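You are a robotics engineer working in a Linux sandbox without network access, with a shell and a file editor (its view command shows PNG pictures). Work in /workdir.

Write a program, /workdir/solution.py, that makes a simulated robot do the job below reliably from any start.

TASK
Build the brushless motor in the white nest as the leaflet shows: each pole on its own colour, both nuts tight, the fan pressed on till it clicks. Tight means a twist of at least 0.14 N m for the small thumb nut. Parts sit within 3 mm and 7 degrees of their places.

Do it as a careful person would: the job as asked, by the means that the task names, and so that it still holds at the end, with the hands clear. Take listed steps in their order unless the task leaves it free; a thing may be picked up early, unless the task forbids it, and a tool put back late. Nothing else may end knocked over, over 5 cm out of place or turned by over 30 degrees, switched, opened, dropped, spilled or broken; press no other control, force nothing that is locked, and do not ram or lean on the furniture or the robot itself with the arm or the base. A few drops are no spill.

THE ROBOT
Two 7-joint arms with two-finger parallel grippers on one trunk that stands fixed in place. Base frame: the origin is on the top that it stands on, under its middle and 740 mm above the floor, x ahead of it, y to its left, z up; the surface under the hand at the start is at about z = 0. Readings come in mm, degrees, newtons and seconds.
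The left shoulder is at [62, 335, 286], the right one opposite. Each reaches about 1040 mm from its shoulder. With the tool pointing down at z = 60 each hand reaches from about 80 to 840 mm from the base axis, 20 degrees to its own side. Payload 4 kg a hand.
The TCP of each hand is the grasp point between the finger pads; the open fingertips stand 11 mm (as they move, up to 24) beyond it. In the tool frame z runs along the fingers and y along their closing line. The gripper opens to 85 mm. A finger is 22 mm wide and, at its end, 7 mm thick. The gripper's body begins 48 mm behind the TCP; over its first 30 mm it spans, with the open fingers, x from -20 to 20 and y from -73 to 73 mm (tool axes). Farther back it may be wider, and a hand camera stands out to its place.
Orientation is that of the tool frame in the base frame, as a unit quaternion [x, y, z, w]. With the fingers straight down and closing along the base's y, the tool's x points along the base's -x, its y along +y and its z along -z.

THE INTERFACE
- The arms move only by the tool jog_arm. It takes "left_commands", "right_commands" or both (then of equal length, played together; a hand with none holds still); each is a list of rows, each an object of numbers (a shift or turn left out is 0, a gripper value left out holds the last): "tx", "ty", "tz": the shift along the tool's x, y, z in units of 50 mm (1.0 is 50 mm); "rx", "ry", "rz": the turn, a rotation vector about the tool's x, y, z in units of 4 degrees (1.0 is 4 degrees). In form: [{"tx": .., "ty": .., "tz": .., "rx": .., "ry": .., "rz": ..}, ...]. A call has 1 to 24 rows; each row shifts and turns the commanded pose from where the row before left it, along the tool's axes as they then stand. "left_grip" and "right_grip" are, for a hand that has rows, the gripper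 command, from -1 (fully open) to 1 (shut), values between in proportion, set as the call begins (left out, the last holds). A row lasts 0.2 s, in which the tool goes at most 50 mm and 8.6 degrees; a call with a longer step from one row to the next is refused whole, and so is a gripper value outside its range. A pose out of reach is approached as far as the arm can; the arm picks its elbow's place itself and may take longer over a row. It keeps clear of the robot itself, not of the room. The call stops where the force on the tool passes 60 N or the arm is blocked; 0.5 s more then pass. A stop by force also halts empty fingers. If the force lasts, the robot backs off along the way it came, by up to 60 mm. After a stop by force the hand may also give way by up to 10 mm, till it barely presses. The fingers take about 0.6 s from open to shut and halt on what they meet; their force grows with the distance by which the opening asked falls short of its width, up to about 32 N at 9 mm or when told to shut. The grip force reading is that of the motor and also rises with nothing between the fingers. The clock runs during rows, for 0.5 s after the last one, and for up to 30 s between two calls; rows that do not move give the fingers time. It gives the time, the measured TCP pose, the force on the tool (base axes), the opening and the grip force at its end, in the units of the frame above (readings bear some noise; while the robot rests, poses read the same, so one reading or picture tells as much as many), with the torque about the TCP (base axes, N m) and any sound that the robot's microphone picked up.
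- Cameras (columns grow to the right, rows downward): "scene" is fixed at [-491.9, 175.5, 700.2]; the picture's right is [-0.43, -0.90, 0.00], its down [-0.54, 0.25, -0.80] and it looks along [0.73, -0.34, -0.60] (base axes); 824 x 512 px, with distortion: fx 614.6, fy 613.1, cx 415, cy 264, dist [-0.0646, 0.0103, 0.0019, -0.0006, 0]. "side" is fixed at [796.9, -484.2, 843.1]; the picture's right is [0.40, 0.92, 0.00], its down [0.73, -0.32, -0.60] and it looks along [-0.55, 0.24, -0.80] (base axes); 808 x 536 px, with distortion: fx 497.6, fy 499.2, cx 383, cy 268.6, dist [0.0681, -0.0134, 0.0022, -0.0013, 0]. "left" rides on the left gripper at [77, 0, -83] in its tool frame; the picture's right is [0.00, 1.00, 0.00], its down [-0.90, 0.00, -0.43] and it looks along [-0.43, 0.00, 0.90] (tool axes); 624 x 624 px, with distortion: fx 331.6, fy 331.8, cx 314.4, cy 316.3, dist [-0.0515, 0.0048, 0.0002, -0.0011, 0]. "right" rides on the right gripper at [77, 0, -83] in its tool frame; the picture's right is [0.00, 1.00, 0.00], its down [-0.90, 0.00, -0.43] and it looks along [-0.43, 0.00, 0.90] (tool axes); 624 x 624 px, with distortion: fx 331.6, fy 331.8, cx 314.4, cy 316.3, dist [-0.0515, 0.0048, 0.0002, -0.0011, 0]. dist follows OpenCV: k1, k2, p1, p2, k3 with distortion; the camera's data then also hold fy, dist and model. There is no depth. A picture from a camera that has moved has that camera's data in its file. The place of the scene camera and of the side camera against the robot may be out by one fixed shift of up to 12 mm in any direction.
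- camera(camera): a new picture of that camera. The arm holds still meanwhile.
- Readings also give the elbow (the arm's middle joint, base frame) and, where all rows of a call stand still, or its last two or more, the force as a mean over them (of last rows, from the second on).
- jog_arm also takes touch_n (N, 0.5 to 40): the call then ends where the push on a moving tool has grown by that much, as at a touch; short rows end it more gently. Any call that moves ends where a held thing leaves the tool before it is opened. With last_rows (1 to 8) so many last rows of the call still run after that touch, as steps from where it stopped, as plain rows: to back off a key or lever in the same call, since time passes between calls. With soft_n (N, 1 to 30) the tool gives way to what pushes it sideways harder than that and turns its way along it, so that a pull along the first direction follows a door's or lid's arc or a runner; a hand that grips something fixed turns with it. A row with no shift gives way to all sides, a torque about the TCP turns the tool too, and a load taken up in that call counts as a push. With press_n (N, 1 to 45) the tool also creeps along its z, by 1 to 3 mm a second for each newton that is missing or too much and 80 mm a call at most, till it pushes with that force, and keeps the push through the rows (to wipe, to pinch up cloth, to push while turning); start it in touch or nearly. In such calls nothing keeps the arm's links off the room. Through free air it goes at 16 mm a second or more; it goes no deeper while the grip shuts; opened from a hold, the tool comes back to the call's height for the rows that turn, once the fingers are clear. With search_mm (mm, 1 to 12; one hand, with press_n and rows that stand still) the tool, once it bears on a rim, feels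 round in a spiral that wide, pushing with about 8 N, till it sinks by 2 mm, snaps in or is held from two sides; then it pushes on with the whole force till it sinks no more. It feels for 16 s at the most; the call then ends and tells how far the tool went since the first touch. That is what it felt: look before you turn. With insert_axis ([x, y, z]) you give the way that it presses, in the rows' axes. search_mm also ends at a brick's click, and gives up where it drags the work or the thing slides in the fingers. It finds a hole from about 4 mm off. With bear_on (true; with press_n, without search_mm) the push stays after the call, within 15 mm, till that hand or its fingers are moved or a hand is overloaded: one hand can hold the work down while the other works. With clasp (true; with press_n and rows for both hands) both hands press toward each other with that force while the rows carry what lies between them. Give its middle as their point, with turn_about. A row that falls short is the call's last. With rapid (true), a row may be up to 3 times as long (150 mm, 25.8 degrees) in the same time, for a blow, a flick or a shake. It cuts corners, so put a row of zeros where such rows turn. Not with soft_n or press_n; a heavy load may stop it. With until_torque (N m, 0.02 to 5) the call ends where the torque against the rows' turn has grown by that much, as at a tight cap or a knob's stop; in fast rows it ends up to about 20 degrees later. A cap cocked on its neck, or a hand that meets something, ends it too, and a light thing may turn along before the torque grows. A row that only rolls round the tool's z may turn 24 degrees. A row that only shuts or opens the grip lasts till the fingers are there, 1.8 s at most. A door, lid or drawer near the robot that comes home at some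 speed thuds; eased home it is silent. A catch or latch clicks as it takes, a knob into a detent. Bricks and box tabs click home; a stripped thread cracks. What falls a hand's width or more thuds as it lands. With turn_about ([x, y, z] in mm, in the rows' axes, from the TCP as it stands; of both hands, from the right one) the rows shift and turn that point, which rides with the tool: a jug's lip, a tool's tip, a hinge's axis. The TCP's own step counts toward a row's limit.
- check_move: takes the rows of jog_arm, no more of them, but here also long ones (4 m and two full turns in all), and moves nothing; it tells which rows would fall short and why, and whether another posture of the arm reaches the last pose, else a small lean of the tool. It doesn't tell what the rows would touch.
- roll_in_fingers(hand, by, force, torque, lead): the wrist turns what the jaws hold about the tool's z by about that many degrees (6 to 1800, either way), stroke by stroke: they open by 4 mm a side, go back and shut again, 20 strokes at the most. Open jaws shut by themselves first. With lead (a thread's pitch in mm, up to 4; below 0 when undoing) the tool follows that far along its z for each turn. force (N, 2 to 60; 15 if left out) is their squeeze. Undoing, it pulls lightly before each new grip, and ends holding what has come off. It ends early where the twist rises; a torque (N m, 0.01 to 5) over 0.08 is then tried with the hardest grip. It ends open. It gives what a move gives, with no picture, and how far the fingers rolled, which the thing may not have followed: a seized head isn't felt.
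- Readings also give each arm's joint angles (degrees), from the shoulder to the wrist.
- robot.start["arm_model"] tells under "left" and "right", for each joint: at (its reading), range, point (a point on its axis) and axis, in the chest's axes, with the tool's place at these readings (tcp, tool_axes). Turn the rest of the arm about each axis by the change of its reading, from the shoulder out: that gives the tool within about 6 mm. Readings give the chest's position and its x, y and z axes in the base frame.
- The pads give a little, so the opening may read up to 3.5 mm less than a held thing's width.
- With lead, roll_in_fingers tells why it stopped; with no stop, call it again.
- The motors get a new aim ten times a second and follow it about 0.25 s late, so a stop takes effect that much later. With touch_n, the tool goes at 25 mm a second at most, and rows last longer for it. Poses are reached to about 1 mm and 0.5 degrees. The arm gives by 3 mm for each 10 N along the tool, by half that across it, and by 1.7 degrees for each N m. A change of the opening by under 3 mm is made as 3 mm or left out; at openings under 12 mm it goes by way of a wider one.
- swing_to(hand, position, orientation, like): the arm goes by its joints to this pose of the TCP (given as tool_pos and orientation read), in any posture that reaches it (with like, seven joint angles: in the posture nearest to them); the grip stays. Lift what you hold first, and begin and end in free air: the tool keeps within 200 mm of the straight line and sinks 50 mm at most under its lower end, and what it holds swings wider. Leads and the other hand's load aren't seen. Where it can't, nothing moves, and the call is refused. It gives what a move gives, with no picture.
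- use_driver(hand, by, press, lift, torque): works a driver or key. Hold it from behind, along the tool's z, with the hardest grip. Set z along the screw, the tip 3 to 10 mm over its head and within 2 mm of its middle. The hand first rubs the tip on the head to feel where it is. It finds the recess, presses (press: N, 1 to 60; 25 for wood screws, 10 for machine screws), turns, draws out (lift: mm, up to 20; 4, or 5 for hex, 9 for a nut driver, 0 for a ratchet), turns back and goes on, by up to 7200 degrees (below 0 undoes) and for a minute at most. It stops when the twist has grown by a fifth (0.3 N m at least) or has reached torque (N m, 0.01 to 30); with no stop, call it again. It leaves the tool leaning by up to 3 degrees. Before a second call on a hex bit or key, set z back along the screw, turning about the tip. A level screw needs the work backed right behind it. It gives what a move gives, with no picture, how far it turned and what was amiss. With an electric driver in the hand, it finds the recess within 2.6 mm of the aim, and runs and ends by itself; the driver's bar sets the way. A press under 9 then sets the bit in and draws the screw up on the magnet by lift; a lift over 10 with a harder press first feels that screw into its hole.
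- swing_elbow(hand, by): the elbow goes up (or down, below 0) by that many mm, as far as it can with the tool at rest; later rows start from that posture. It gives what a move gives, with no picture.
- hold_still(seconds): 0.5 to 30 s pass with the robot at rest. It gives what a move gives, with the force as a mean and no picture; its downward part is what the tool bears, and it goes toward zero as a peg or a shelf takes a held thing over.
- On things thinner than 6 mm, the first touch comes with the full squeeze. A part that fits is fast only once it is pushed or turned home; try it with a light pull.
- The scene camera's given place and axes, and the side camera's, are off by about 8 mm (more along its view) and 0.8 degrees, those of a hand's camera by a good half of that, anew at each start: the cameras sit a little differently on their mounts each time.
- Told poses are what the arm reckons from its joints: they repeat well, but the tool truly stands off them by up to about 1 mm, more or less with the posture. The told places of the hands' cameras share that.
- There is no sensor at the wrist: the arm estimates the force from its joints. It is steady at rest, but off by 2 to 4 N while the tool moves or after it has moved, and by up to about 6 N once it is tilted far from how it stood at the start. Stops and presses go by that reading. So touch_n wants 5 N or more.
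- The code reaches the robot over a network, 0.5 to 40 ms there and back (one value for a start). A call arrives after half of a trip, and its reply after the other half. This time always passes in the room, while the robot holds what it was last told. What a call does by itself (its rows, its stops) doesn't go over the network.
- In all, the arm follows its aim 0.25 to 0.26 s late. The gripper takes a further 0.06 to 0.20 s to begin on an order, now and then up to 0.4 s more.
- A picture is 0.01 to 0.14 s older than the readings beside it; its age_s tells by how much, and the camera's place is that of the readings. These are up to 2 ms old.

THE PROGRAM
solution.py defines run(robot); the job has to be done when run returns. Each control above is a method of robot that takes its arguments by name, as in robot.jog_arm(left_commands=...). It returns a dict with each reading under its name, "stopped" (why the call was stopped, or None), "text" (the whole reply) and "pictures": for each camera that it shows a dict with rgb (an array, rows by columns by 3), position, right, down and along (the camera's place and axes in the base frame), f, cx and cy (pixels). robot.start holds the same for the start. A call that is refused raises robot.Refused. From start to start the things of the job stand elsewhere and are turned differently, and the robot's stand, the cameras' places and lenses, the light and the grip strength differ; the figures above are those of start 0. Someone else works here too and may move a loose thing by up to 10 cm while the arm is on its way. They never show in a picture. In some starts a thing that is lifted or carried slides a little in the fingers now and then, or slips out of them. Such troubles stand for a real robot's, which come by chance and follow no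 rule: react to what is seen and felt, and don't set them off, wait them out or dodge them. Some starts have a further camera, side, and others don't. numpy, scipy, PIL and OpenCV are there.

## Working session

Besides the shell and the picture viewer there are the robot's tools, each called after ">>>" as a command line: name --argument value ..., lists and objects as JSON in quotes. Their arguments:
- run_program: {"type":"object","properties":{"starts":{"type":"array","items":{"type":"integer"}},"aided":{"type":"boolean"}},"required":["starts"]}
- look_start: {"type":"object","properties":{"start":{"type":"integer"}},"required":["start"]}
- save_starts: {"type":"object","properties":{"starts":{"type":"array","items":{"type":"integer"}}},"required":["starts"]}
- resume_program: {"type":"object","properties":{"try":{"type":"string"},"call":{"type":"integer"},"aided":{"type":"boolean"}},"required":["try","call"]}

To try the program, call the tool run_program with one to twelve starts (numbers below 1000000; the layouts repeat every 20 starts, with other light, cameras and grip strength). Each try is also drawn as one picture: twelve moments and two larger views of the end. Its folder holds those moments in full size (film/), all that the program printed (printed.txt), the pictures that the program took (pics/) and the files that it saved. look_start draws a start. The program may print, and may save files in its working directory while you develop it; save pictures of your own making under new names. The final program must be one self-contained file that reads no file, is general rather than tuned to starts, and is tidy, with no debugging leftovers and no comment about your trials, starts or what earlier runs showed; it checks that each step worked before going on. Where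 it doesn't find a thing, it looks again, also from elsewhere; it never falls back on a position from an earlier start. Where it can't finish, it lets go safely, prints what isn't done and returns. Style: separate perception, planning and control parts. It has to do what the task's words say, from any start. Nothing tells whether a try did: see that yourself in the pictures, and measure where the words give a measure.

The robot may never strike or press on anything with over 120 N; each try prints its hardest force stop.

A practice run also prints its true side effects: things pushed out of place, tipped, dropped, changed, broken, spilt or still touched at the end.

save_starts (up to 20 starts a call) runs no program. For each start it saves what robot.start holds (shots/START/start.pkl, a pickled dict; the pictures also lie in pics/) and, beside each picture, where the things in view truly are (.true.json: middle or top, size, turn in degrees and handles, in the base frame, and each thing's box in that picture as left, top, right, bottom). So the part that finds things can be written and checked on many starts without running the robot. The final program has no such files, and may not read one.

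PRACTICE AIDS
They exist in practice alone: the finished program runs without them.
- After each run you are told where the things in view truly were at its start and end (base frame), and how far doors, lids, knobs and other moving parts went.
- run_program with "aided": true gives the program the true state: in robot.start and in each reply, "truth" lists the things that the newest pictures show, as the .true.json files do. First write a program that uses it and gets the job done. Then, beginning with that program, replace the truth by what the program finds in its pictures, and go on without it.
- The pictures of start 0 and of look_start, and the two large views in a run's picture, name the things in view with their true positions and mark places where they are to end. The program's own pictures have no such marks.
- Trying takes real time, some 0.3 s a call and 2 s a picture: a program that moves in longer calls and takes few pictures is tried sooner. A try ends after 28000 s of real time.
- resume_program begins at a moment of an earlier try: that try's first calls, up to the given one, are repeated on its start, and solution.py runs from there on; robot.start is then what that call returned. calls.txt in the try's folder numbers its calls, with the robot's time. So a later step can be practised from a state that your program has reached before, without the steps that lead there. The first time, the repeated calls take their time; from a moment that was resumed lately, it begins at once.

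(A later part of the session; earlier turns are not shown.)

```bash
cd /workdir; cat src/c_search.py
```

```text
# ======================================================================================
# Perception: finding things on the bench
# ======================================================================================

CELL, LEVEL = 2.0, 4.0      # the grid over the bench: the width of a cell, the step in height
CORNER, GRID = vec(-330, -760), (21, 560, 760)


def cell_places(cells):
    return np.c_[CORNER + CELL * np.asarray(cells), np.zeros(len(cells))]


def grid_at(grid, points):
    return mask_at(grid.T, (points[..., :2] - CORNER) / CELL)


@functools.cache
def grid_places():
    return cell_places(np.argwhere(np.ones(GRID[1:]))).reshape(*GRID[1:], 3)


class Evidence:
    """The colours that some views show at each point of the grid."""

    def __init__(self, views, hiders, dusk=0.5):
        self.volumes = [self.cast(view, view.paints(dusk), hiders) for view in views]
        self.seen = self.count(255)

    @staticmethod
    def cast(view, paints, hiders):
        paints = paints * (view.clear & ~view.covered_by(hiders, 2))
        to_camera = view.camera.inv
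        near = norm(grid_places() - view.camera.p * (1, 1, 0)) < 1.4 * view.camera.p[2]
        levels = []
        for level in range(GRID[0]):
            plane = np.c_[CELL * to_camera.R[:, 1::-1], to_camera @ (*CORNER, level * LEVEL)]
            maps = cv2.initUndistortRectifyMap(view.lens, view.dist, np.linalg.inv(plane), np.eye(3),
                                               GRID[:0:-1], cv2.CV_32FC1)
            levels.append(cv2.remap(paints, *maps, cv2.INTER_NEAREST) * near)
        return np.array(levels)

    def count(self, paint):
        return sum((volume & paint > 0).view(np.uint8) for volume in self.volumes)

    def share(self, paint):
        """For each point, the share of the views that show one of these colours there."""
        return (self.count(paint) + np.float32(0.1)) / (self.seen + np.float32(0.25))


@functools.cache
def patches_of(kind, stance):
    """How a thing looks from above: (paint, whether it shows or is absent, points), surest point first."""
    thing = Thing(kind, stance)
    reach = norm(thing.points[:, :2]).max() + 8
    points = np.moveaxis(np.mgrid[-reach:reach:1.5, -reach:reach:1.5, 0.5:thing.points[:, 2].max():1], 0, -1)
    tops = np.array([np.max((block.distance(points) < 0) * (points[..., 2] + 0.5), -1) for block in thing.blocks])
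    outside, nearest = ndimage.distance_transform_edt(tops.max(0) == 0, 1.5, return_indices=True)
    paints = np.array([block.paint for block in thing.blocks])[tops.argmax(0)][tuple(nearest)]
    points = np.dstack([points[:, :, 0, :2], tops.max(0)[tuple(nearest)]])
    patches = []
    for paint in dict.fromkeys(block.paint for block in thing.blocks if block.paint):
        depth = ndimage.distance_transform_edt((paints == paint) & (outside == 0), 1.5)
        around = (paints == paint) & (3.5 < outside) & (outside < 7)
        for shows, area in ((True, depth > np.clip(depth.max() - 0.1, 0, 2)), (False, around)):
            order = np.argsort(-depth[area], kind="stable")
            if len(order) > 3 and np.count_nonzero(depth) > 20:
                patches.append((paint, shows, points[area][order[::len(order) // 40 + 1]]))
    return patches


def match_colours(evidence, kind, stance, allowed, floor):
    """The few places where the colours best fit a thing in this stance, as (score, pose)."""
    patches = patches_of(kind, stance)
    period = kind.period if stance is kind.stances[0] else 360
    reach = norm(Thing(kind, stance).points[:, :2]).max()
    shares = {paint: evidence.share(paint) for paint in {paint for paint, _, _ in patches}}
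    first_paint, _, (first_point, *_) = patches[0]
    levels = np.minimum(floor + round(first_point[2] / LEVEL), GRID[0] - 1)
    anchors = np.argwhere(allowed & (np.take_along_axis(shares[first_paint], levels[None], 0)[0] > 0.4))
    matches = []
    for yaw in np.arange(0, period, np.degrees(3.5 / reach)):
        offsets = [np.round(points @ rot(z=yaw).T / (CELL, CELL, LEVEL)).astype(int) for _, _, points in patches]
        cells, scores = anchors - offsets[0][0, :2], np.ones(len(anchors))
        for (paint, shows, _), offset in zip(patches, offsets):
            places = np.ravel_multi_index((floor[tuple(cells.T)], *cells.T), GRID)
            share = shares[paint].take(places[:, None] + offset @ (GRID[2], 1, GRID[1] * GRID[2]), mode="clip").mean(1)
            if not shows:       # the tray and the nest are grey themselves
                share = np.maximum(1 - share, 0.6 * (paint & GREY > 0) * (floor[tuple(cells.T)] > 0))
            cells, scores = cells[share > 0.35], (scores * share ** (2 / len(patches)))[share > 0.35]
        matches.append(np.c_[cells, np.full(len(cells), yaw), scores])
    matches, found = np.concatenate(matches), []
    while len(matches) and len(found) < kind.count + 3:
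        *cell, yaw, score = matches[matches[:, 3].argmax()]
        found.append((score, upright(cell_places([cell])[0], yaw) @ stance))
        matches = matches[CELL * norm(matches[:, :2] - cell) > reach]
    return found


def look_alikes(thing, floor):
    """The other poses on the floor in which a thing has about the same rough shape as in its present one."""
    kind, axis = thing.kind, thing.pose.R[:, 2]
    place = thing.middle * (1, 1, 0) + floor * UP
    poses = []
    for stance in kind.stances:
        on_end = abs(stance.R[2, 2]) > 0.7
        if on_end and (abs(axis[2]) > 0.7 or kind in (NUT, BEARING)):
            poses += [upright(place, thing.pose.yaw + turn) @ stance for turn in range(0, max(kind.period, 180), 180)]
        elif not on_end and abs(axis[2]) <= 0.7:
            poses += [upright(place, bearing_of(axis) + turn) @ stance
                      for turn in range(0, 360, 180 if kind.period > 30 else 45)]
    return [pose for pose in poses if norm(rotvec(pose.R @ thing.pose.R.T)) > 1]


def true_to_tabs(kind, pose, view):
    """A part's pose; that of the connection ring is turned as its twelve copper tabs show."""
    if kind is not RING or pose.tilt > 20:
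        return pose
    angles = np.arange(0, 360, 1.5)
    pixels = view.project(pose @ np.array([[r * heading(a) + 11 * UP for a in angles] for r in (18, 19.5, 21)]))
    light = LIGHT(view.colours(pixels)).mean(0)
    board = ndimage.median_filter(light, 21, mode="wrap")
    marks = np.minimum(np.abs(light - board), 25) * mask_at(view.clear, pixels).all(0)
    return pose @ upright((0, 0, 0), np.degrees(np.angle(marks @ np.exp(12j * np.radians(angles)))) / 12)


def pocket_colours(flange, views):
    """The colours of the front flange's pockets, counted round from a stud; opposite ones are alike."""
    votes = np.zeros((3, 3))
    for view, pocket in itertools.product(views, range(6)):
        floor = [r * heading(60 * pocket + angle) + 8.2 * UP for r in (16, 18, 20) for angle in (20, 30, 40)]
        pixels = view.project(flange.pose @ floor)
        paints = mask_at(view.paints(), pixels)[mask_at(view.clear, pixels)]
        votes[pocket % 3] += [np.sum(paints == paint) for paint in PAINTS.values()]
    order = max(itertools.permutations(range(3)), key=lambda order: votes[range(3), order].sum())
    return [list(PAINTS)[k] for k in order]


def displacement(kind, pose, other):
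    """How far apart a part's top outlines lie at two poses, where they lie farthest."""
    return max(norm(pose @ outline.solid - other @ outline.solid).max() for outline in kind.top)


def fit_level(kind, pose, views):
    """The fit of a part's top outlines, given that it sits level and at about this pose."""
    return fit_pose(kind.top, pose, views, (2, 2, 0.3, 0, 0, 3))


def shows_in_place(kind, pose, view):
    """Whether one view from above leaves no doubt that a part sits at this pose."""
    fit = fit_level(kind, pose, [view])
    return fit.score > 0.5 and displacement(kind, pose, true_to_tabs(kind, fit.pose, view)) < 2.2


def find_over(kind, pose, height, views):
    """The pose of a part that sits at this pose, askew on it or up to `height` above it; or None."""
    fit = fit_level(kind, pose, views)
    if fit.score < 0.43:
        starts = [pose.raised(rise) for rise in np.arange(0, height + 3, 5)]
        for start, way in itertools.product(starts[:2], map(heading, range(0, 360, 90))):
            starts += [start @ Pose(5 * way), *(start @ Pose(R=rot(*(lean * way))) for lean in (15, 27))]
        pivot = kind.top[0].solid.mean(0)
        fits = [fit_pose(kind.top, start, views, (3, 3, 3, 3, 3, 5), (8, 5, 3, 2), pivot) for start in starts]
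        fit = max(fits, key=lambda fit: fit.score)
        if fit.score < 0.5:
            return None
    return true_to_tabs(kind, fit.pose, views[0])


def find_fixture(kind, views, evidence):
    """The (score, pose) of a thing that is fixed on the mat."""
    anywhere = np.pad(np.ones(np.subtract(GRID[1:], 120), bool), 60)
    found = [(0.0, None)]
    for score, pose in match_colours(evidence, kind, kind.stances[0], anywhere, np.zeros(GRID[1:], int)):
        fit = fit_pose(kind.model, pose, views, reaches=(4, 3, 2, 2))
        found.append((score * fit.score, fit.pose))
    return max(found, key=lambda item: item[0])


def find_leaflet(views, evidence, nest):
    """The leaflet's pose, from the long edge that the big pale patch on the mat turns to the nest."""
    covered = (evidence.count(GREEN)[0] == 0) & (evidence.count(GREY)[0] > 0) | (evidence.seen[0] == 0)
    covered = smoothed(smoothed(covered, 4, 12), 12, 34)
    fits = []
    for contour in cv2.findContours(covered, cv2.RETR_LIST, cv2.CHAIN_APPROX_SIMPLE)[0]:
        corners = cell_places(cv2.approxPolyDP(contour, 8, True)[:, 0, ::-1])
        for a, b in zip(corners, np.roll(corners, 1, 0)):
            across = np.cross(b - a, UP)
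            if 250 < norm(across) < 450 and norm((a + b) / 2 - nest.p) < 450:
                pose = upright((a + b) / 2, bearing_of(across * np.sign(across @ (a - nest.p))))
                fits.append(fit_pose(LEAFLET.model, pose, views, (20, 30, 0, 0, 0, 5), (20, 12, 8, 6), step=5))
    return max(fits, key=lambda fit: fit.score).pose if fits else None


def find_bins(evidence):
    """Blocks for the green and blue bins at the back of the bench."""
    bins = smoothed(2 * evidence.count(DEEP_GREEN | BLUE)[0] > evidence.count(GREEN)[0], 6, 15)
    boxes = [cv2.minAreaRect(cell_places(contour[:, 0, ::-1])[:, :2].astype(np.float32))
             for contour in cv2.findContours(bins, cv2.RETR_EXTERNAL, cv2.CHAIN_APPROX_SIMPLE)[0]]
    return [Block(5, 0, 80, half=np.divide(size, 2), pose=upright((*middle, 0), yaw)) for middle, size, yaw in boxes]


class Scene:
    """What is known of the bench."""

    def __init__(self, shoulders):
        self.shoulders = shoulders
        self.nest = self.leaflet = self.tray = self.stand = self.bare = None
        self.bins, self.loose = [], []
        self.seated = {}            # for each seat that is filled, the part in it

    @property
    def built(self):
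        return list(self.seated.values())

    def fixtures(self):
        placed = ((NEST, self.nest), (LEAFLET, self.leaflet), (TRAY, self.tray), (STAND, self.stand))
        return [Thing(kind, pose) for kind, pose in placed if pose is not None]

    def obstacles(self, arm=None, without=()):
        blocks = MAST_BLOCKS + self.bins
        for shoulder in self.shoulders:
            blocks.append(Block(58, 0, 340, pose=Pose(shoulder * (1, 1, 0))))
            if arm is not None and norm(shoulder - arm.shoulder) > 1:
                blocks.append(Block(74, 150, 780, pose=Pose(shoulder * (1, 1, 0))))
        if self.bare is None and self.nest is not None:
            blocks += [Block(40, 0, 106, pose=self.nest.shifted(115 * heading(angle))) for angle in range(0, 360, 30)]
        if self.tray is not None:
            blocks += [rim.at(self.tray) for rim in TRAY_RIMS]
        things = self.fixtures() + self.loose + self.built
        return blocks + [block for thing in things if thing not in without for block in thing.blocks]

    def with_moved(self, thing, pose):
        """The scene as it would be with a loose thing at another pose, or without it."""
        scene = copy.copy(self)
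        scene.loose = [other for other in self.loose if other is not thing]
        if pose is not None:
            scene.loose.append(Thing(thing.kind, pose))
        return scene

    def hiders(self):
        """The solids that are known to hide parts of the bench."""
        columns = [Block(50, 0, 340, pose=Pose(shoulder * (1, 1, 0))) for shoulder in self.shoulders]
        things = [thing for thing in self.fixtures() if thing.kind is LEAFLET] + self.built
        return [block.points for block in MAST_BLOCKS + columns] + [solid for thing in things for solid in thing.solids]

    def floor(self, points):
        """The height of the mat, the tray or the nest under these points."""
        ground = points * (1, 1, 0) + UP
        blocks = [block for thing in self.fixtures() if thing.kind in (NEST, TRAY) for block in thing.blocks]
        return np.max([block.z1 * (block.distance(ground) < 0) for block in blocks], 0)

    def on_floor(self, thing):
        return Thing(thing.kind, thing.pose.raised(self.floor(thing.middle) - thing.bottom))

    def in_front(self, thing, view):
        """The solids of other things that may hide a part of this one in a view."""
        others = [other for other in self.fixtures() + self.loose + self.built if other is not thing]
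        blocks = [block for other in others for block in other.blocks]
        points = thing.points[distance_to(blocks, thing.points) > 1]
        rays = np.linspace(points[::3], view.camera.p, 60)[2:].reshape(-1, 3)
        return [block.points for block in blocks if np.any(block.distance(rays) < -0.5)]

    def fit_thing(self, thing, views, hiders, reaches, doubt, lean=0.0):
        """The best fit from a thing's pose or a look-alike, and with up to `lean` degrees more tilt.

        To count as turned over, it must fit better by the factor `doubt`.
        """
        def merit(fit):
            overturned = (fit.pose.tilt > 135) != (thing.pose.tilt > 135)
            return fit.score ** 2.5 * fit.length / (doubt if overturned else 1 if fit is fits[0] else 1.05)

        kind, freedom, pivot = thing.kind, (6, 6, 0.3 + lean / 3, lean, lean, 15), thing.kind.height / 2 * UP
        views = [view for view in views if mask_at(view.clear, view.project(thing.points)).any()]
        fits = [fit_pose(kind.outlines(pose), pose.raised(lean / 6), views, freedom, reaches, pivot, hiders=hiders)
                for pose in (thing.pose, *look_alikes(thing, self.floor(thing.middle))) if views]
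        return max(fits, key=merit, default=Fit(thing.pose, 0.0, 0.0))

    def confirm(self, thing, views, hiders):
        """The fit for a thing that the colours suggest; it may lie further off, or lean on something."""
        fit = self.fit_thing(thing, views, hiders, (5, 3, 2, 2), doubt=2.5)
        if fit.score < 0.5 < (wider := self.fit_thing(thing, views, hiders, (18, 12, 8, 5, 3, 2), doubt=2.5)).score:
            fit = wider
        props = self.obstacles(without=[other for other in self.loose if other.kind is thing.kind])
        if fit.score < 0.65 and distance_to(props, thing.points).min() < 12:
            leaning = self.fit_thing(thing, views, hiders, (10, 8, 5, 3, 2, 2), doubt=2.5, lean=15)
            points = leaning.pose @ thing.kind.points
            propped = points[:, 2].min() > -3 and distance_to(props, points).min() < 5
            if propped and leaning.score > max(fit.score + 0.15, 0.5):
                return leaning
        return fit

    def nest_in(self, views, guess, *loads):
        """The nest's pose as views from above it show it, past a load and what is built."""
        hiders = [solid for thing in (*loads, *self.built) for solid in thing.solids]
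        fit = fit_pose(NEST.model, guess, views, (3, 3, 0.3, 0, 0, 1), hiders=hiders)
        return fit.pose if fit.score > 0.6 and fit.length > 60 else guess

    def find_nest_and_leaflet(self, views, keep_nest=False):
        """Finds these two; the views need not agree well with each other."""
        self.leaflet = None
        hiders = self.hiders()
        if not keep_nest:
            found = [find_fixture(NEST, [view], Evidence([view], hiders, dusk=1.0)) for view in views]
            score, nest = max(found, key=lambda item: item[0])
            self.nest = nest if score > 0.3 else None
        if self.nest is not None:
            self.leaflet = find_leaflet(views, Evidence(views, hiders), self.nest)

    def find_parts(self, views, astray):
        """Finds the bare mat and the loose parts, which may be those `astray` on the motor; tells the missing kinds."""
        hiders = self.hiders()
        evidence = Evidence(views, hiders)
        if self.bare is None or self.stand is None:
            self.tray, self.stand = (pose if score > 0.2 else None for score, pose in
                                     (find_fixture(kind, views, evidence) for kind in (TRAY, STAND)))
        self.bins = find_bins(evidence)
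        bare = evidence.count(GREEN)[0] > 0
        floor = np.round(self.floor(grid_places()) / LEVEL).astype(int)
        bulky = smoothed(~bare & (floor == 0), 0, 32)
        regions = ndimage.label(np.pad(bulky[40:-40, 40:-40] == 0, 40))[0]
        bench = regions == np.bincount(regions[regions > 0]).argmax()
        self.bare = bare & bench
        missing = {kind: kind.count - sum(thing.kind is kind for thing in self.built) for kind in KINDS}
        guesses = [(0.8, thing) for thing in self.loose]
        if self.stand and missing[ROTOR]:
            guesses.append((0.8, Thing(ROTOR, self.stand.raised(STAND_TOP))))
        for kind in filter(missing.get, KINDS):
            for stance in [stance for stance in kind.stances[kind is ROTOR:2] if stance.tilt < 170]:
                guesses += [(score, self.on_floor(Thing(kind, pose)))
                            for score, pose in match_colours(evidence, kind, stance, bench, floor) if score > 0.3]
        found = [(0.4, thing) for thing in astray]
        for score, thing in guesses:
            fit = self.confirm(thing, views, hiders)
            score *= fit.score * (1 if fit.pose.tilt < 6 else 0.85)
            if self.built and norm(fit.pose.p[:2] - self.nest.p[:2]) < 45:
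                score = min(score, 0.3)
            found.append((score, Thing(thing.kind, fit.pose)))
        self.loose = []
        for score, thing in sorted(found, key=lambda item: (item[1].kind is not FRONT_FLANGE, -item[0])):
            if score > 0.2 and missing[thing.kind] and not any(thing.overlaps(other) for other in self.loose):
                missing[thing.kind] -= 1
                self.loose.append(thing)
        return list(filter(missing.get, KINDS))
```

```bash
cd /workdir; sed -n 1,330p src/d_plan.py
```

```text
# ======================================================================================
# Planning: postures, clear ways, grips and free places
# ======================================================================================

class Kinematics:
    """One arm's joints, from the model that the robot tells at the start."""

    def __init__(self, start, side):
        model = start["arm_model"][side]
        chest = Pose(start["chest position"], squared_up(np.array(start["chest axes"]).T))
        self.sign = 1 if side == "left" else -1
        self.at = np.array(model["at"])
        self.limits = np.array(model["range"]) + vec(4, 4, 4, 10, 4, 4, 8)[:, None] * (1, -1)
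        self.limits[3, 1] += 6
        self.points = chest @ model["point"]
        self.axes = np.array(model["axis"]) @ chest.R.T
        self.axes /= norm(self.axes)[:, None]
        self.tool = chest @ Pose(model["tcp"], squared_up(np.array(model["tool_axes"]).T))
        self.shoulder = vec(*self.points[0, :2], self.points[1, 2])
        self.lengths = norm(np.diff([*self.points[1::2], self.tool.p], axis=0))
        self.shunned = []           # postures to which no way was found

    def forward(self, joints):
        """The tool pose, and a point on each joint's axis with that axis."""
        link, points, axes = Pose(), [], []
        for point, axis, turn in zip(self.points, self.axes, joints - self.at):
            points.append(link @ point)
            axes.append(link.R @ axis)
            link = link @ Pose().turned(rot(*(axis * turn)), point)
        return link @ self.tool, np.array(points), np.array(axes)

    def posture(self, tool):
        """Joint angles with the elbow on top and off all limits, or None where there are none."""
        upper, fore, hand = self.lengths
        wrist = tool.p - hand * tool.R[:, 2] - self.shoulder
        span = norm(wrist)
        if not upper - fore < span < upper + fore:
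            return None
        lift = np.arccos((upper ** 2 + span ** 2 - fore ** 2) / (2 * upper * span))
        bend = np.arccos((span ** 2 - upper ** 2 - fore ** 2) / (2 * upper * fore))
        joints = np.degrees(vec(-self.sign * np.arctan2(wrist[1], wrist[0]), np.arccos(wrist[2] / span) - lift,
                                0, bend, 0, 0, 0))
        straight, _, axes = self.forward(joints)
        lean = np.cross(straight.R[:, 2], tool.R[:, 2])
        joints[4] = wrap(np.degrees(np.arctan2(lean @ np.cross(axes[4], axes[5]), lean @ axes[5])), 180)
        straight, _, axes = self.forward(joints)
        joints[5] = np.degrees(np.arctan2(lean @ axes[5], straight.R[:, 2] @ tool.R[:, 2]))
        bent, _, axes = self.forward(joints)
        joints[6] = rotvec(tool.R @ bent.R.T) @ axes[6]
        return self.posture_near(tool, joints, vec(1, 1, 0.05, 1, 1, 1, 1))

    def posture_near(self, tool, joints, mobility=np.ones(7)):
        """The posture for a pose that the arm comes to from the given one."""
        for _ in range(15):
            now, points, axes = self.forward(joints)
            error = np.r_[tool.p - now.p, 300 * np.radians(rotvec(tool.R @ now.R.T))]
            if norm(error) < 1:
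                joints = wrap(joints)
                return joints if np.all((self.limits[:, 0] < joints) & (joints < self.limits[:, 1])) else None
            slope = np.r_[np.cross(axes, now.p - points).T, 300 * axes.T] * mobility
            change = mobility * np.degrees(slope.T @ np.linalg.solve(slope @ slope.T + 25 * np.eye(6), error))
            joints = joints + change * min(1, 25 / np.abs(change).max())
        return None

    def strain(self, joints):
        """A cost for postures near the limits, where the arm moves less truly."""
        beyond = np.maximum(vec(joints[3] - 132, 35 - joints[3], abs(joints[5]) - 100, abs(joints[6]) - 150), 0)
        return beyond @ (1, 0.3, 0.6, 0.3)

    def can_use(self, joints):
        return joints is not None and all(np.abs(joints - other).max() > 15 for other in self.shunned)


HAND_BODY = np.concatenate([
    loft((-48, -20, 20, -30, 30), (-70, -32, 32, -42, 42), (-100, -38, 38, -42, 42), step=10),
    loft((-83, 58, 98, -16, 16), (-116, 38, 98, -16, 16), step=10),
    loft((-135, 30, 80, -48, 48), (-172, 30, 80, -48, 48), step=12),
    *(circle(46, z, n=20) for z in range(-110, -300, -15))])
ARM_RADIUS = 52.0
POST_HEIGHT = 340.0
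PARKED = (280, 100)         # the post at which a hand is out of the other's way


@functools.cache
def hand_shape(opening):
    """Points on the fingers and on the rest of the hand, in the tool frame."""
    tip, half = fingertip(opening), opening / 2
    pad = loft((tip, -6, 6, half, half + 7), (tip - 1.5, -9.6, 9.6, half, half + 7),
               (tip - 5, -11, 11, half, half + 7), (tip - 38, -11, 11, half, half + 7), step=6)
    bone = loft((tip - 6, -7.5, 7.5, half + 7, half + 13.5), (tip - 38, -7.5, 7.5, half + 7, half + 13.5))
    wide = 68 + opening / 11
    links = loft((tip - 39, -16, 16, half + 2, half + 33), (tip - 52, -20, 20, half, half + 40),
                 (-62, -20, 20, 10, wide), (-90, -20, 20, 10, wide - 8))
    finger = np.r_[pad, bone]
    return np.r_[finger, finger * (1, -1, 1)], np.r_[links, links * (1, -1, 1), HAND_BODY]


class Sweeper:
    """Tells how near an arm, its hand and the load in it come to the obstacles."""

    def __init__(self, arm, obstacles, opening, load=np.zeros((0, 3))):
        self.arm, self.obstacles = arm, obstacles
        self.shape = np.concatenate([*hand_shape(round(opening)), load])
        self.centres = np.array([b.pose @ (0, 0, (b.z0 + b.z1) / 2) for b in obstacles])
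        self.sizes = np.array([np.hypot(norm(b.half) + b.radius, (b.z1 - b.z0) / 2) for b in obstacles])

    def gap(self, points, radius=0.0):
        """The least distance of balls round these points from the obstacles, up to 60 mm."""
        outside = np.maximum(np.maximum(points.min(0) - self.centres, self.centres - points.max(0)), 0)
        near = np.nonzero(norm(outside) - self.sizes - radius < 60)[0]
        return min([60.0, *(self.obstacles[k].distance(points).min() - radius for k in near)])

    def at_pose(self, tool):
        return self.gap(tool @ self.shape)

    def at_posture(self, joints):
        tool, points, _ = self.arm.forward(joints)
        links = np.r_[np.linspace(points[2], points[3], 5), np.linspace(points[3], points[5], 9)]
        hand = tool @ self.shape
        return min(self.gap(hand), self.gap(links, ARM_RADIUS), hand[:, 2].min())

    def along_line(self, start, end):
        count = int(norm(end.p - start.p) / 12) + 2
        return min(self.at_pose(Pose(p, start.R)) for p in np.linspace(start.p, end.p, count))

    def swing_is_clear(self, start, end):
        """Whether a move by the joints keeps as much distance as its ends let it, and leads out of a tight spot."""
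        first = self.at_posture(start)
        margin = np.clip(min(first, self.at_posture(end)) - 4, 6, 24)
        count = int(np.max(np.abs(end - start) * (1, 1, 1, 0.7, 0.4, 0.5, 0.2)) / 2.5) + 2
        shares = sorted(np.linspace(0, 1, count), key=lambda share: abs(share - 0.5))
        return all(self.at_posture(start + share * (end - start)) >= min(margin, first - 1 + 60 * share)
                   for share in shares)


def swing_time(start, end):
    return 1.5 + np.abs(end - start).max() / 20


def split_swing(arm, start, goal, end):
    """Cuts a swing into legs so nearly straight that the robot takes them by the joints alone."""
    for count in itertools.count(1):
        postures = np.linspace(start, end, 2 * count + 1)
        poses = [arm.forward(joints)[0] for joints in postures]
        places = np.array([pose.p for pose in poses])
        bulges = places[1::2] - (places[:-2:2] + places[2::2]) / 2
        if norm(bulges).max() < 120 and bulges[:, 2].min() > -25:
            return [*zip(poses[2:-1:2], postures[2:-1:2]), (goal, end)]


def post(arm, radius, azimuth, turn=0.0):
    """A pose high over the bench, by its distance and bearing from the shoulder and its turn."""
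    azimuth, turn = azimuth * arm.sign, turn * arm.sign
    return pointing_down(arm.shoulder + radius * heading(azimuth), azimuth + 180 + turn, 10).at_height(POST_HEIGHT)


def stops_off(sweeper, pose, solve):
    """(pose, posture, time) for the places to which the hand can go straight up or back from a pose."""
    margin = min(sweeper.at_pose(pose) - 1, 6)
    for away in (UP, -pose.R[:, 2])[:1 + (pose.tilt < 165)]:
        for length in (30, 60, 100, 150, 220):
            stop = pose.shifted(length * away)
            posture = solve(stop)
            if posture is None or sweeper.along_line(pose, stop) < margin:
                break
            yield stop, posture, 1 + length / 100


def vias_round(arm, posture, turns):
    """Postures near this one in which the arm is lifted or drawn in, and swung round by one of `turns`."""
    lifted = [posture - vec(0, lift, 0, 0, 0, 0, 0) for lift in (12, 25, 45)]
    drawn_in = [vec(posture[0], lean, 0, 125, 0, 55 - lean, posture[6]) for lean in (-20, 0)]
    for via, turn in itertools.product(lifted + drawn_in, turns):
        via = via + vec(turn, 0, 0, 0, 0, 0, 0)
        if arm.limits[0, 0] < via[0] < arm.limits[0, 1]:
            yield arm.forward(via)[0], via


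def quickest_swings(sweeper, starts, vias, ends):
    """The stops of the quickest chain of clear swings from one of `starts` to one of `ends`, or None."""
    vias = [(pose, posture, 0.0) for pose, posture in vias if posture is not None and sweeper.at_posture(posture) > 24]
    stops = starts + vias + ends
    queue = sorted((stop[2], (k,)) for k, stop in enumerate(starts))
    reached = set()
    while queue:
        time, way = heapq.heappop(queue)
        posture = stops[way[-1]][1]
        if way[-1] in reached or (len(way) > 1 and not sweeper.swing_is_clear(stops[way[-2]][1], posture)):
            continue
        reached.add(way[-1])
        if way[-1] >= len(starts) + len(vias):
            return [stops[k][:2] for k in way]
        for k in range(len(starts), len(stops)):
            heapq.heappush(queue, (time + swing_time(posture, stops[k][1]) + stops[k][2], (*way, k)))
    return None


def plan_way(sweeper, here, joints, goal):
    """The quickest clear way to a pose, as legs (pose, posture); straight legs have no posture."""
    arm = sweeper.arm
    last = arm.posture(goal)
    if last is None or sweeper.at_pose(goal) < 1.5:
        return None
    starts = [(here, joints, 0.0), *stops_off(sweeper, here, lambda pose: arm.posture_near(pose, joints))]
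    ends = [(goal, last, 0.0), *stops_off(sweeper, goal, arm.posture)]
    vias = []
    for pose, radius, z in itertools.product((here, goal), (170, 260, 400), (260, 380)):
        via = pointing_down(arm.shoulder + radius * heading(bearing_of(pose.p - arm.shoulder)), pose.yaw).at_height(z)
        if z >= min(here.p[2], goal.p[2]):
            vias.append((via, arm.posture(via)))
    for turns in ((0,), (-20, 20)):
        vias += [*vias_round(arm, joints, turns), *vias_round(arm, last, turns)]
        if stops := quickest_swings(sweeper, starts, vias, ends):
            (first, _), *swings = stops
            return [(first, None)] * (first is not here) + swings + [(goal, None)] * (swings[-1][0] is not goal)
    return None


PAD_DEPTH = 6.0             # from a fingertip to the point of the pad that a pinch names
LEVELS = (1.0, 5.6, 10.6)   # heights at which the fingertips clear the mat, the tray and the nest's plate
PITCHES = (0, 10, -10, 20, -20, 30, -30, 40, -40, 50, 60, 70)


class Grip:
    """One way to take a thing: a pinch, the side the camera is on, and the tool's pitch.

    The fingers open by `spare` more than the pinch, and keep above the thing's floor and above `level`.
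    """

    def __init__(self, pinch, side, pitch, spare=16.0, level=1.0):
        self.pinch, self.side, self.pitch, self.level = pinch, side, pitch, level
        self.opening = min(pinch.width + spare, 85)

    def contact(self, thing):
        """The middle of the pinch, at the height of its lower end."""
        return thing.pose @ self.pinch.centre - abs(thing.pose.R[2] @ self.pinch.axis) * self.pinch.width / 2 * UP

    def tool(self, thing):
        yaw = bearing_of(thing.pose.R @ self.pinch.axis) + 90 * self.side + self.pinch.skew
        pads = pointing_down(self.contact(thing), yaw, self.pitch)
        tool = pads @ Pose((0, 0, PAD_DEPTH - fingertip(self.pinch.width)))
        lowest = (tool @ hand_shape(round(self.pinch.width))[0])[:, 2].min()
        return tool.raised(max(0, thing.bottom + 1 - lowest, self.level - lowest))

    def approach(self, thing):
        """The pose from which the hand looks at the thing and then goes straight to it."""
        tool = self.tool(thing)
        return tool @ Pose((0, 0, (tool.inv @ thing.points)[:, 2].min() - fingertip(self.opening) - 35))

    def lifted(self, thing):
        """The pose at which the thing is clear of what it stood on or in."""
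        return self.tool(thing).raised(35 if thing.kind is ROTOR else 14)

    def held(self, thing, tool):
        """The thing in the frame of a tool that has closed on it."""
        pose = tool.inv @ thing.pose
        centre, axis = pose @ self.pinch.centre, pose.R @ self.pinch.axis
        lean = np.cross(axis * np.sign(axis[1]), (0, 1, 0))
        lean *= np.degrees(np.arcsin(norm(lean))) / max(norm(lean), 1e-9)
        return Thing(thing.kind, pose.turned(rot(*lean), centre).shifted(-centre * (0, 1, 0)))

    def tighter(self, thing):
        """The same grip for a cramped place: less open, and then less deep."""
        for level in LEVELS if self.pinch.width and not self.pinch.skew else ():
            if level == 1 or 2 < self.contact(thing)[2] - level < PAD_DEPTH + 4:
                yield Grip(self.pinch, self.side, self.pitch, 7, level)


def grips_on(thing, pinches, pitches):
    """The grips whose fingers close about level; a round part offers one that is quite so."""
    slope = 0.62 if thing.kind.period > 30 else 0.14
    return [Grip(pinch, side, pitch) for pinch in pinches for side in (1, -1) for pitch in pitches
            if abs((thing.pose.R @ pinch.axis)[2]) < slope]


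def rate_grip(scene, arm, thing, grip):
    """(how awkward it is, the posture for it, the grip as the place allows it); or None."""
    tool, approach = grip.tool(thing), grip.approach(thing)
    postures = list(itertools.takewhile(arm.can_use, map(arm.posture, (tool, approach, grip.lifted(thing)))))
    if len(postures) < 3 or np.ptp(postures, axis=0)[6] > 40:
        return None
    obstacles = scene.obstacles(arm, without=[thing])
    for penalty, grip in enumerate((grip, *grip.tighter(thing))):
        tool = grip.tool(thing)
        fingers, body = (tool @ points for points in hand_shape(round(grip.opening)))
        sweeper = Sweeper(arm, obstacles, grip.opening)
        if min(distance_to(thing.blocks, body).min(), body[:, 2].min() - 2) < 3 or sweeper.at_pose(tool) < 1.5:
            continue
        gap = min(sweeper.along_line(tool, approach), sweeper.at_posture(postures[1]),
                  Sweeper(arm, obstacles, grip.pinch.width).along_line(tool, grip.lifted(thing)))
        if gap >= 1.5:
            sight = sweeper.gap(np.linspace(approach @ CAMERA_PLACE, thing.middle, 25)[:-3])
            unknown = np.mean((fingers[:, 2] < 10) & ~grid_at(scene.bare, fingers))
            cost = sum(map(arm.strain, postures[:2])) + abs(grip.pitch) / 5 + abs(grip.pinch.skew) / 2 + 6 * penalty
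            return cost + 2 * max(0, 10 - gap) + 0.7 * max(0, 12 - sight) + 40 * unknown, postures[1], grip
    return None


class Seat:
    """Where a part ends, in the nest's frame.

    Coming down, it may first touch `entry` above that, and it must come to within `play` of it.
    A seat that is `late` is filled after the others of its step.
    """

    def __init__(self, kind, p, entry, play=2.8, yaw=0.0, late=False):
        self.kind, self.pose, self.entry, self.play, self.late = kind, upright(p, yaw), entry, play, late

    def poses(self, nest):
        return [nest @ self.pose @ upright((0, 0, 0), yaw) for yaw in range(0, 360, self.kind.period)]

    def adjoins(self, other):
        """Whether both are the seats of poles, and next to each other."""
        return {self.kind, other.kind} <= set(POLES.values()) and 1 < norm(self.pose.p - other.pose.p) < 25


def leaflet_steps(pockets):
    """The seats of each step of the leaflet, for a front flange with pockets of these colours."""
    poles = [Seat(POLES[pockets[k % 3]], POLE_RADIUS * heading(angle) + 40 * UP, 36, 3.4, angle, late=k % 2 == 0)
             for k, angle in enumerate(range(30, 360, 60))]
    nuts = [Seat(NUT, (x, 0, 98), 7, 5.6) for x in (STUD_X, -STUD_X)]
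    return [[Seat(FRONT_FLANGE, (0, 0, NEST_TOP), 6)], poles, [Seat(ROTOR, (0, 0, 14), 62)],
            [Seat(RING, (0, 0, 72), 42)], [Seat(HOUSING, (0, 0, 40), 44)], [Seat(BEARING, (0, 0, 86.5), 27.5, 25.2)],
            [Seat(REAR_FLANGE, (0, 0, 89), 25)], nuts, [Seat(FAN, (0, 0, 104), 10, 5)]]


def overlap(held):
    """About how far a held part reaches in between the pads; it can sink no more than that and stay."""
    return np.clip(fingertip(held.kind.width) - held.points[:, 2].min(), 1, 30)
```

```bash
cd /workdir; sed -n 331,560p src/d_plan.py; cat src/e_control.py
```

```text
def hover_pose(scene, held, pose):
    """The tool pose from which a held part goes straight down to `pose`."""
    points = pose @ held.kind.points
    top = max([0.0, *(block.points[:, 2].max() for block in scene.obstacles()
                      if block.z1 < 150 and block.distance((points * (1, 1, 0) + block.points[-1] * UP)).min() < 25)])
    return (pose @ held.pose.inv).raised(max(top - points[:, 2].min(), 0) + max(overlap(held), 15))


def put_cost(scene, arm, held, pose, opening, least_gap=8.0):
    """How awkward it is to bring a held part to a pose, with the posture above it; or None."""
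    tool, hover = pose @ held.pose.inv, hover_pose(scene, held, pose)
    postures = [arm.posture(tool), arm.posture(hover)]
    if not all(map(arm.can_use, postures)) or abs(postures[0][6] - postures[1][6]) > 40:
        return None
    may_touch = scene.built if held.kind in (*POLES.values(), BEARING) else ()
    sweeper = Sweeper(arm, scene.obstacles(arm, without=may_touch), opening)
    gap = min(sweeper.along_line(tool, hover), sweeper.at_posture(postures[1]))
    if gap < least_gap:
        return None
    return sum(map(arm.strain, postures)) + 2 * max(0, least_gap + 6 - gap), postures[1]


class Plan:
    """A hand takes a thing by a grip, or pushes it, and brings it to a pose: its seat or a stop on the way."""

    def __init__(self, cost, hand, thing, grip, pose, seat=None):
        self.cost, self.hand, self.thing, self.grip, self.pose, self.seat = cost, hand, thing, grip, pose, seat
        self.pushes = grip.opening == 0


def cheapest(plans):
    return min(plans, key=lambda plan: plan.cost, default=None)


def rated_grips(scene, hand, thing, grips):
    """(cost, posture, grip, the thing as held) for the grips that can be done, cheapest first."""
    rated = []
    for cost, posture, grip in filter(None, (rate_grip(scene, hand.arm, thing, grip) for grip in grips)):
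        rated.append((cost + swing_time(hand.joints, posture) / 3, posture, grip, grip.held(thing, grip.tool(thing))))
    return sorted(rated, key=lambda item: item[0])


def plans_to_seat(scene, hand, thing, seat):
    """The ways to bring a part to its seat in one carry."""
    if not thing.stands and thing.kind is not ROTOR:
        return
    grips, ends = grips_on(thing, thing.kind.holds, (0,) if thing.stands else PITCHES), {}
    for cost, posture, grip, held in rated_grips(scene, hand, thing, grips):
        for pose in seat.poses(scene.nest):
            tool = pose @ held.pose.inv
            key = tuple(np.round(tool.R, 1).ravel())
            if key not in ends:
                ends[key] = put_cost(scene, hand.arm, held, pose, grip.pinch.width + 6, least_gap=0.5)
            if ends[key] is not None:
                yield Plan(cost + ends[key][0] + swing_time(posture, ends[key][1]) / 1.5, hand, thing, grip, pose, seat)


def free_places(scene, arm, thing, count=8):
    """A few places on the bare mat with room round them, in easy reach and near the thing."""
    room = CELL * ndimage.distance_transform_edt(ndimage.binary_closing(scene.bare))
    places = grid_places()[::10, ::10].reshape(-1, 3)
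    room = np.minimum(grid_at(room, places), distance_to(scene.obstacles(arm, without=[thing]), places + 5 * UP))
    room -= norm(thing.points - thing.middle).max()
    reach = norm(places[:, :2] - arm.shoulder[:2])
    costs = (norm(places - thing.middle) + norm(places - scene.nest.p)) / 60 + np.maximum(70 - room, 0) / 4
    costs[(room < 22) | (reach < 290) | (reach > 640)] = np.inf
    for _ in range(count):
        k = costs.argmin()
        if np.isfinite(costs[k]):
            yield places[k], costs[k]
            costs[norm(places - places[k]) < 70] = np.inf


def plans_to_stop(scene, hand, thing, tilt):
    """The ways to set a part down on a free place, in a rough order of their cost.

    It is let go tilted so far from upright, or else as it lies.
    """
    def stance_in(grip):
        held = grip.held(thing, grip.tool(thing))
        for R in [thing.pose.R] if tilt is None else [rot(*(turn * grip.pinch.axis)) for turn in (tilt, -tilt)]:
            tool = thing.kind.resting(R) @ held.pose.inv
            body = tool @ hand_shape(round(grip.opening))[1]
            if tool.R[2, 2] < -0.3 and abs(tool.R[2, 1]) < 0.62 and body[:, 2].min() > 5:
                return thing.kind.resting(R)
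        return None

    rated = rated_grips(scene, hand, thing, filter(stance_in, grips_on(thing, thing.kind.pinches, PITCHES)))
    stops = itertools.product([item for item in rated if stance_in(item[2])][:4], free_places(scene, hand.arm, thing))
    for (cost, posture, grip, held), (place, place_cost) in sorted(stops, key=lambda stop: stop[0][0] + stop[1][1]):
        plans, stance = [], stance_in(grip)
        for yaw in range(0, 360, 30):
            pose = upright(place, yaw) @ stance
            end = put_cost(scene.with_moved(thing, None), hand.arm, held, pose, grip.opening)
            if end is not None:
                total = cost + place_cost + end[0] + swing_time(posture, end[1]) / 1.5
                plans.append(Plan(total, hand, thing, grip, pose))
        yield from sorted(plans, key=lambda plan: plan.cost)[:5 if thing.kind.period > 30 or stance.tilt > 80 else 1]


def landing(kind, pose):
    """Where a part comes to rest that is let go in this pose: a leaning one falls onto its foot."""
    if not 6 < pose.tilt < 80:
        return pose
    points, lean = pose @ kind.points, np.cross(pose.R[:, 2], UP)
    edge = points[points[:, 2] < points[:, 2].min() + 0.5].mean(0)
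    return pose.turned(rot(*(pose.tilt * lean / norm(lean))), edge).at_height(edge[2])


def places_aside(scene, hand):
    """The poses on free places at which a hand's load would rest as it did before."""
    thing = Thing(hand.load.kind, hand.pose @ hand.load.pose)
    return [upright(place, yaw) @ hand.stance
            for place, _ in free_places(scene, hand.arm, thing) for yaw in range(0, 360, 30)]


def easiest_end(scene, hand, poses):
    """Of these poses the one to which a hand brings its load most easily, or None."""
    ends = [(end[0] + swing_time(hand.joints, end[1]), pose) for pose in poses
            if (end := put_cost(scene, hand.arm, hand.load, pose, hand.opening + 8, least_gap=0.5))]
    return min(ends, key=lambda end: end[0], default=(0, None))[1]


def plans_to_turn_over(scene, hand, thing):
    """The ways to lay an upside-down part on its side, or to lean a flat one so that it falls onto its foot."""
    for tilt in (90,) if thing.kind.height > thing.kind.width / 2 and thing.pose.tilt > 135 else (50, 60, 70):
        for plan in itertools.islice(plans_to_stop(scene, hand, thing, tilt), 4):
            plan.cost += tilt / 2
            yield plan


def plans_by_stops(scene, hands, thing, seat, stops):
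    """The first carries of the ways that, after so many stops, bring a part to its seat or turn it over."""
    overturned = thing.pose.tilt > 100
    for hand in hands:
        if stops == 0:
            yield from plans_to_turn_over(scene, hand, thing) if overturned else plans_to_seat(scene, hand, thing, seat)
            continue
        found, tilt = 0, 90 if thing.kind is ROTOR else None if stops > 1 or overturned else 0
        for plan in itertools.islice(plans_to_stop(scene, hand, thing, tilt), 15):
            later = scene.with_moved(thing, plan.pose)
            onward = plans_by_stops(later, hands, later.loose[-1], seat, stops - 1)
            rest = cheapest(itertools.islice(onward, 3 if stops > 1 else None))
            if rest is not None:
                plan.cost += rest.cost
                yield plan
                found += 1
                if found == 3:
                    break


def ways_are_clear(scene, plan):
    """Whether the hand can come to the thing, carry it off and get back; if not, the cramped place is shunned."""
    hand, arm, grip = plan.hand, plan.hand.arm, plan.grip
    approach, tool = grip.approach(plan.thing), grip.tool(plan.thing)
    if not plan_way(Sweeper(arm, scene.obstacles(arm), grip.opening), hand.pose, hand.joints, approach):
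        arm.shunned.append(arm.posture(approach))
        return False
    if plan.pushes:
        return True
    scene, held = scene.with_moved(plan.thing, None), grip.held(plan.thing, tool)
    sweeper = Sweeper(arm, scene.obstacles(arm), grip.pinch.width, held.points)
    lifted, hover = grip.lifted(plan.thing), hover_pose(scene, held, plan.pose)
    if not plan_way(sweeper, lifted, arm.posture(lifted), hover):
        arm.shunned.append(min(arm.posture(lifted), arm.posture(hover), key=sweeper.at_posture))
        return False
    if plan.seat is None and not plan_way(sweeper, hover, arm.posture(hover), post(arm, *PARKED)):
        arm.shunned.append(arm.posture(hover))
        return False
    return True


def plans_to_make_room(scene, hands, thing):
    """The carries that take a loose neighbour away from a thing; the nearer it is, the better."""
    for other, hand in itertools.product(scene.loose, hands):
        gap = distance_to(other.blocks, thing.points).min()
        if other is not thing and gap < 40 and not (other.kind is ROTOR and other.stands):
            for plan in itertools.islice(plans_to_stop(scene, hand, other, None), 1):
                plan.cost += 3 * gap
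                yield plan


def plans_to_push(scene, hands, thing):
    """The ways to push a thing into the open with the back of the shut fingers."""
    offsets = (thing.points - thing.middle) * (1, 1, 0)
    for hand, angle, length in itertools.product(hands, range(0, 360, 20), (40, 70, 100)):
        way, sweeper = heading(angle), Sweeper(hand.arm, scene.obstacles(hand.arm, without=[thing]), 0)
        gaps = [sweeper.gap(thing.points + shift * way) for shift in range(0, length + 1, 10)]
        open_mat = gaps[-1] >= 20 and grid_at(scene.bare, thing.middle + (length + 30) * way)
        if not open_mat or min(gaps) < min(gaps[0], 2) - 1:
            continue
        behind = thing.middle * (1, 1, 0) + ((offsets @ way).min() - 16) * way
        ahead = thing.points[(np.abs(offsets @ heading(angle + 90)) < 11) & (offsets @ way < 0), 2]
        levels = [level + 1 for level in LEVELS if level == 1 or np.any(ahead > level + 7)]
        for level, side in itertools.product(levels, (1, -1)):
            grip = Grip(Pinch(thing.pose.inv @ (behind + (level + PAD_DEPTH) * UP), way @ thing.pose.R, 0), side, 0, 0)
            start, rated = grip.tool(thing), rate_grip(scene, hand.arm, thing, grip)
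            end = start.shifted(length * way)
            reaches = rated and hand.arm.can_use(hand.arm.posture_near(end, rated[1]))
            if reaches and sweeper.along_line(start, end) >= 1.5:
                cost = rated[0] + length / 4 + level - min(gaps[-1], 40) / 4
                yield Plan(cost, hand, thing, grip, thing.pose.shifted(length * way))


def plan_carry(scene, hands, busy, seats):
    """The next carry towards filling one of these seats; a change of hands costs a little."""
    wanted = [(thing, seat) for seat in seats for thing in scene.loose if thing.kind is seat.kind]
    means = [*(functools.partial(plans_by_stops, scene, hands, stops=stops) for stops in (0, 1, 2)),
             lambda thing, _: plans_to_make_room(scene, hands, thing),
             lambda thing, _: plans_to_push(scene, hands, thing)]
    for plans_for in means:
        for _ in range(12):
            plans = [plan for thing, seat in wanted for plan in plans_for(thing, seat)]
            if not plans:
                break
            plan = min(plans, key=lambda plan: plan.cost + 8 * (plan.hand is not busy))
            if ways_are_clear(scene, plan):
                return plan
    return None


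# ======================================================================================
# Control: one hand's moves
# ======================================================================================

class Trouble(Exception):
    """A step did not go as planned; the job looks again and goes on from what it finds."""


class NoWay(Trouble):
    """No clear way leads to a pose."""


class Hand:
    """Moves one arm and its gripper, and keeps its latest readings."""

    def __init__(self, robot, side):
        self.robot, self.side = robot, side
        self.arm = Kinematics(robot.start, side)
        self.mount = Mount(self.arm.tool.inv @ camera_pose(robot.start["pictures"][side]))
        self.load = None            # the held thing, with its pose in the tool frame
        self.width = 0.0            # the opening at which it was gripped
        self.stance = None          # how it rested before
        self.nest = None            # where this arm's readings and camera put the nest
        self.sounds = ""            # what was heard during its moves
        self.aim = None
        self.read(robot.start)

    def read(self, reply):
        self.reply = reply
        self.pose = Pose(reply[self.side + "_tool_pos"],
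                         Rotation.from_quat(reply[self.side + "_orientation"]).as_matrix())
        self.force = np.array(reply[self.side + "_wrist_force"], float)
        self.opening = float(reply[self.side + "_gripper_width"])
        self.joints = np.array(reply[self.side + "_joint angles"], float)
        self.sounds += str(reply.get("heard") or "")
        if reply["stopped"] or self.aim is None or norm(self.aim.p - self.pose.p) > 2:
            self.aim = self.pose
        if self.load is not None and self.opening < max(self.width - 5, 1.5):
            name, self.load = self.load.kind.name, None
            raise Trouble(f"the {name} slipped out of the fingers")
        return not reply["stopped"]

    def look(self):
        return View(self.robot.camera(camera=self.side)["pictures"][self.side], self.mount, self.pose, self.opening)

    def swing(self, goal, joints, halvings=2):
        """Goes to a pose by the joints, in halves if the robot finds no way; tells whether it got there."""
        try:
            reply = self.robot.swing_to(hand=self.side, position=goal.p.tolist(), like=joints.tolist(),
                                        orientation=Rotation.from_matrix(goal.R).as_quat().tolist())
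        except self.robot.Refused as refusal:
            if not halvings:
                raise NoWay(refusal) from refusal
            middle = (self.joints + joints) / 2
            halves = ((self.arm.forward(middle)[0], middle), (goal, joints))
            return all(self.swing(*half, halvings - 1) for half in halves)
        self.aim = goal
        return self.read(reply)

    def jog(self, rows, grip=None, **options):
        if grip is not None:
            options[self.side + "_grip"] = grip
        return self.read(self.robot.jog_arm(**{self.side + "_commands": rows}, **options))

    def move(self, goal, step=30.0, **options):
        """Goes straight to a pose; tells whether it got there without a stop."""
        start = self.aim
        turn = rotvec(start.R.T @ goal.R)
        count = int(min(24, max(1, np.ceil(norm(goal.p - start.p) / step), np.ceil(norm(turn) / 6))))
        rows = []
        for k in range(count):
            shift = (goal.p - start.p) @ start.R @ rot(*(turn * k / count)) / count
            rows.append(dict(zip(("tx", "ty", "tz", "rx", "ry", "rz"), np.r_[shift / 50, turn / count / 4].tolist())))
        self.aim = goal
        return self.jog(rows, **options)

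    def feel_down(self, depth, force=6.0, step=1.5):
        """Goes down by at most `depth`; tells whether something was touched on the way."""
        return not self.move(self.aim.raised(-depth), step, touch_n=force)

    def home_in(self, goal):
        """Comes down on a pose in short steps, taking out what the arm is off sideways."""
        bias = np.zeros(3)
        for height in (3.0, 1.5, 0.0):
            self.move(goal.raised(height).shifted(bias))
            bias += 0.4 * (goal.p - self.pose.p) * (1, 1, 0)

    def reach_down(self, goal):
        """Brings the open fingers down round something."""
        if not self.move(goal.raised(3), 10, touch_n=8):
            raise Trouble("the fingers met something on their way down")
        self.home_in(goal)
        if norm(self.pose.p - goal.p) > 2.5:
            self.arm.shunned.append(self.joints)
            raise NoWay("the arm fell short")

    def push_to(self, goal, force, rest):
        """Pushes straight down on a pose till it bears `force` more than `rest`; tells how far it sank."""
        line, start = self.aim, self.pose
        for _ in range(40):
            missing = force - (self.force[2] - rest)
            if missing < 1 or self.pose.p[2] < goal.p[2] - 3:
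                break
            line = line.raised(-np.clip(0.3 * missing, 1, 3.5))
            aim = line.shifted((goal.p - self.pose.p) * (0.5, 0.5, 0))
            if not self.move(aim):
                break
            self.aim = aim          # the arm gives under the load, but its aim stays
        self.move(self.pose)
        return start.p[2] - self.pose.p[2]

    def set_opening(self, opening):
        self.jog([{}], grip=float(np.clip(1 - opening / 42.5, -1, 1)))

    def close_on(self, width):
        """Grips with full force; tells whether the fingers met something of that width."""
        self.set_opening(max(width - 14, 0))
        self.width = self.opening
        return max(width - 4.5, 1.5) < self.opening < width + 2.5

    def roll(self, **options):
        """Turns what is between the fingers and leaves them open; tells why it stopped."""
        self.load = self.aim = None
        self.read(self.robot.roll_in_fingers(hand=self.side, **options))
        return self.reply["stopped"] or ""

    def release(self, extra):
        """Eases off and opens the fingers by so much."""
        self.move(self.pose.raised(0.5))
        self.load = None
        self.set_opening(self.opening + extra)

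    def travel(self, scene, goal):
        """Goes to a pose by a way that is clear of all known things."""
        load = np.zeros((0, 3)) if self.load is None else self.load.points
        sweeper = Sweeper(self.arm, scene.obstacles(self.arm), self.opening, load)
        legs = plan_way(sweeper, self.pose, self.joints, goal)
        try:
            if legs is None:
                raise NoWay("no clear way was found")
            if not all(self.follow(*leg) for leg in legs):
                raise Trouble("the arm was stopped on its way")
        except NoWay:
            self.arm.shunned += filter(self.arm.can_use, [self.arm.posture(goal)])
            raise

    def follow(self, pose, joints):
        """Goes one leg of a way; tells whether it got to its end."""
        if joints is None:
            return self.move(pose)
        return all(self.swing(*part) for part in split_swing(self.arm, self.joints, pose, joints))
```

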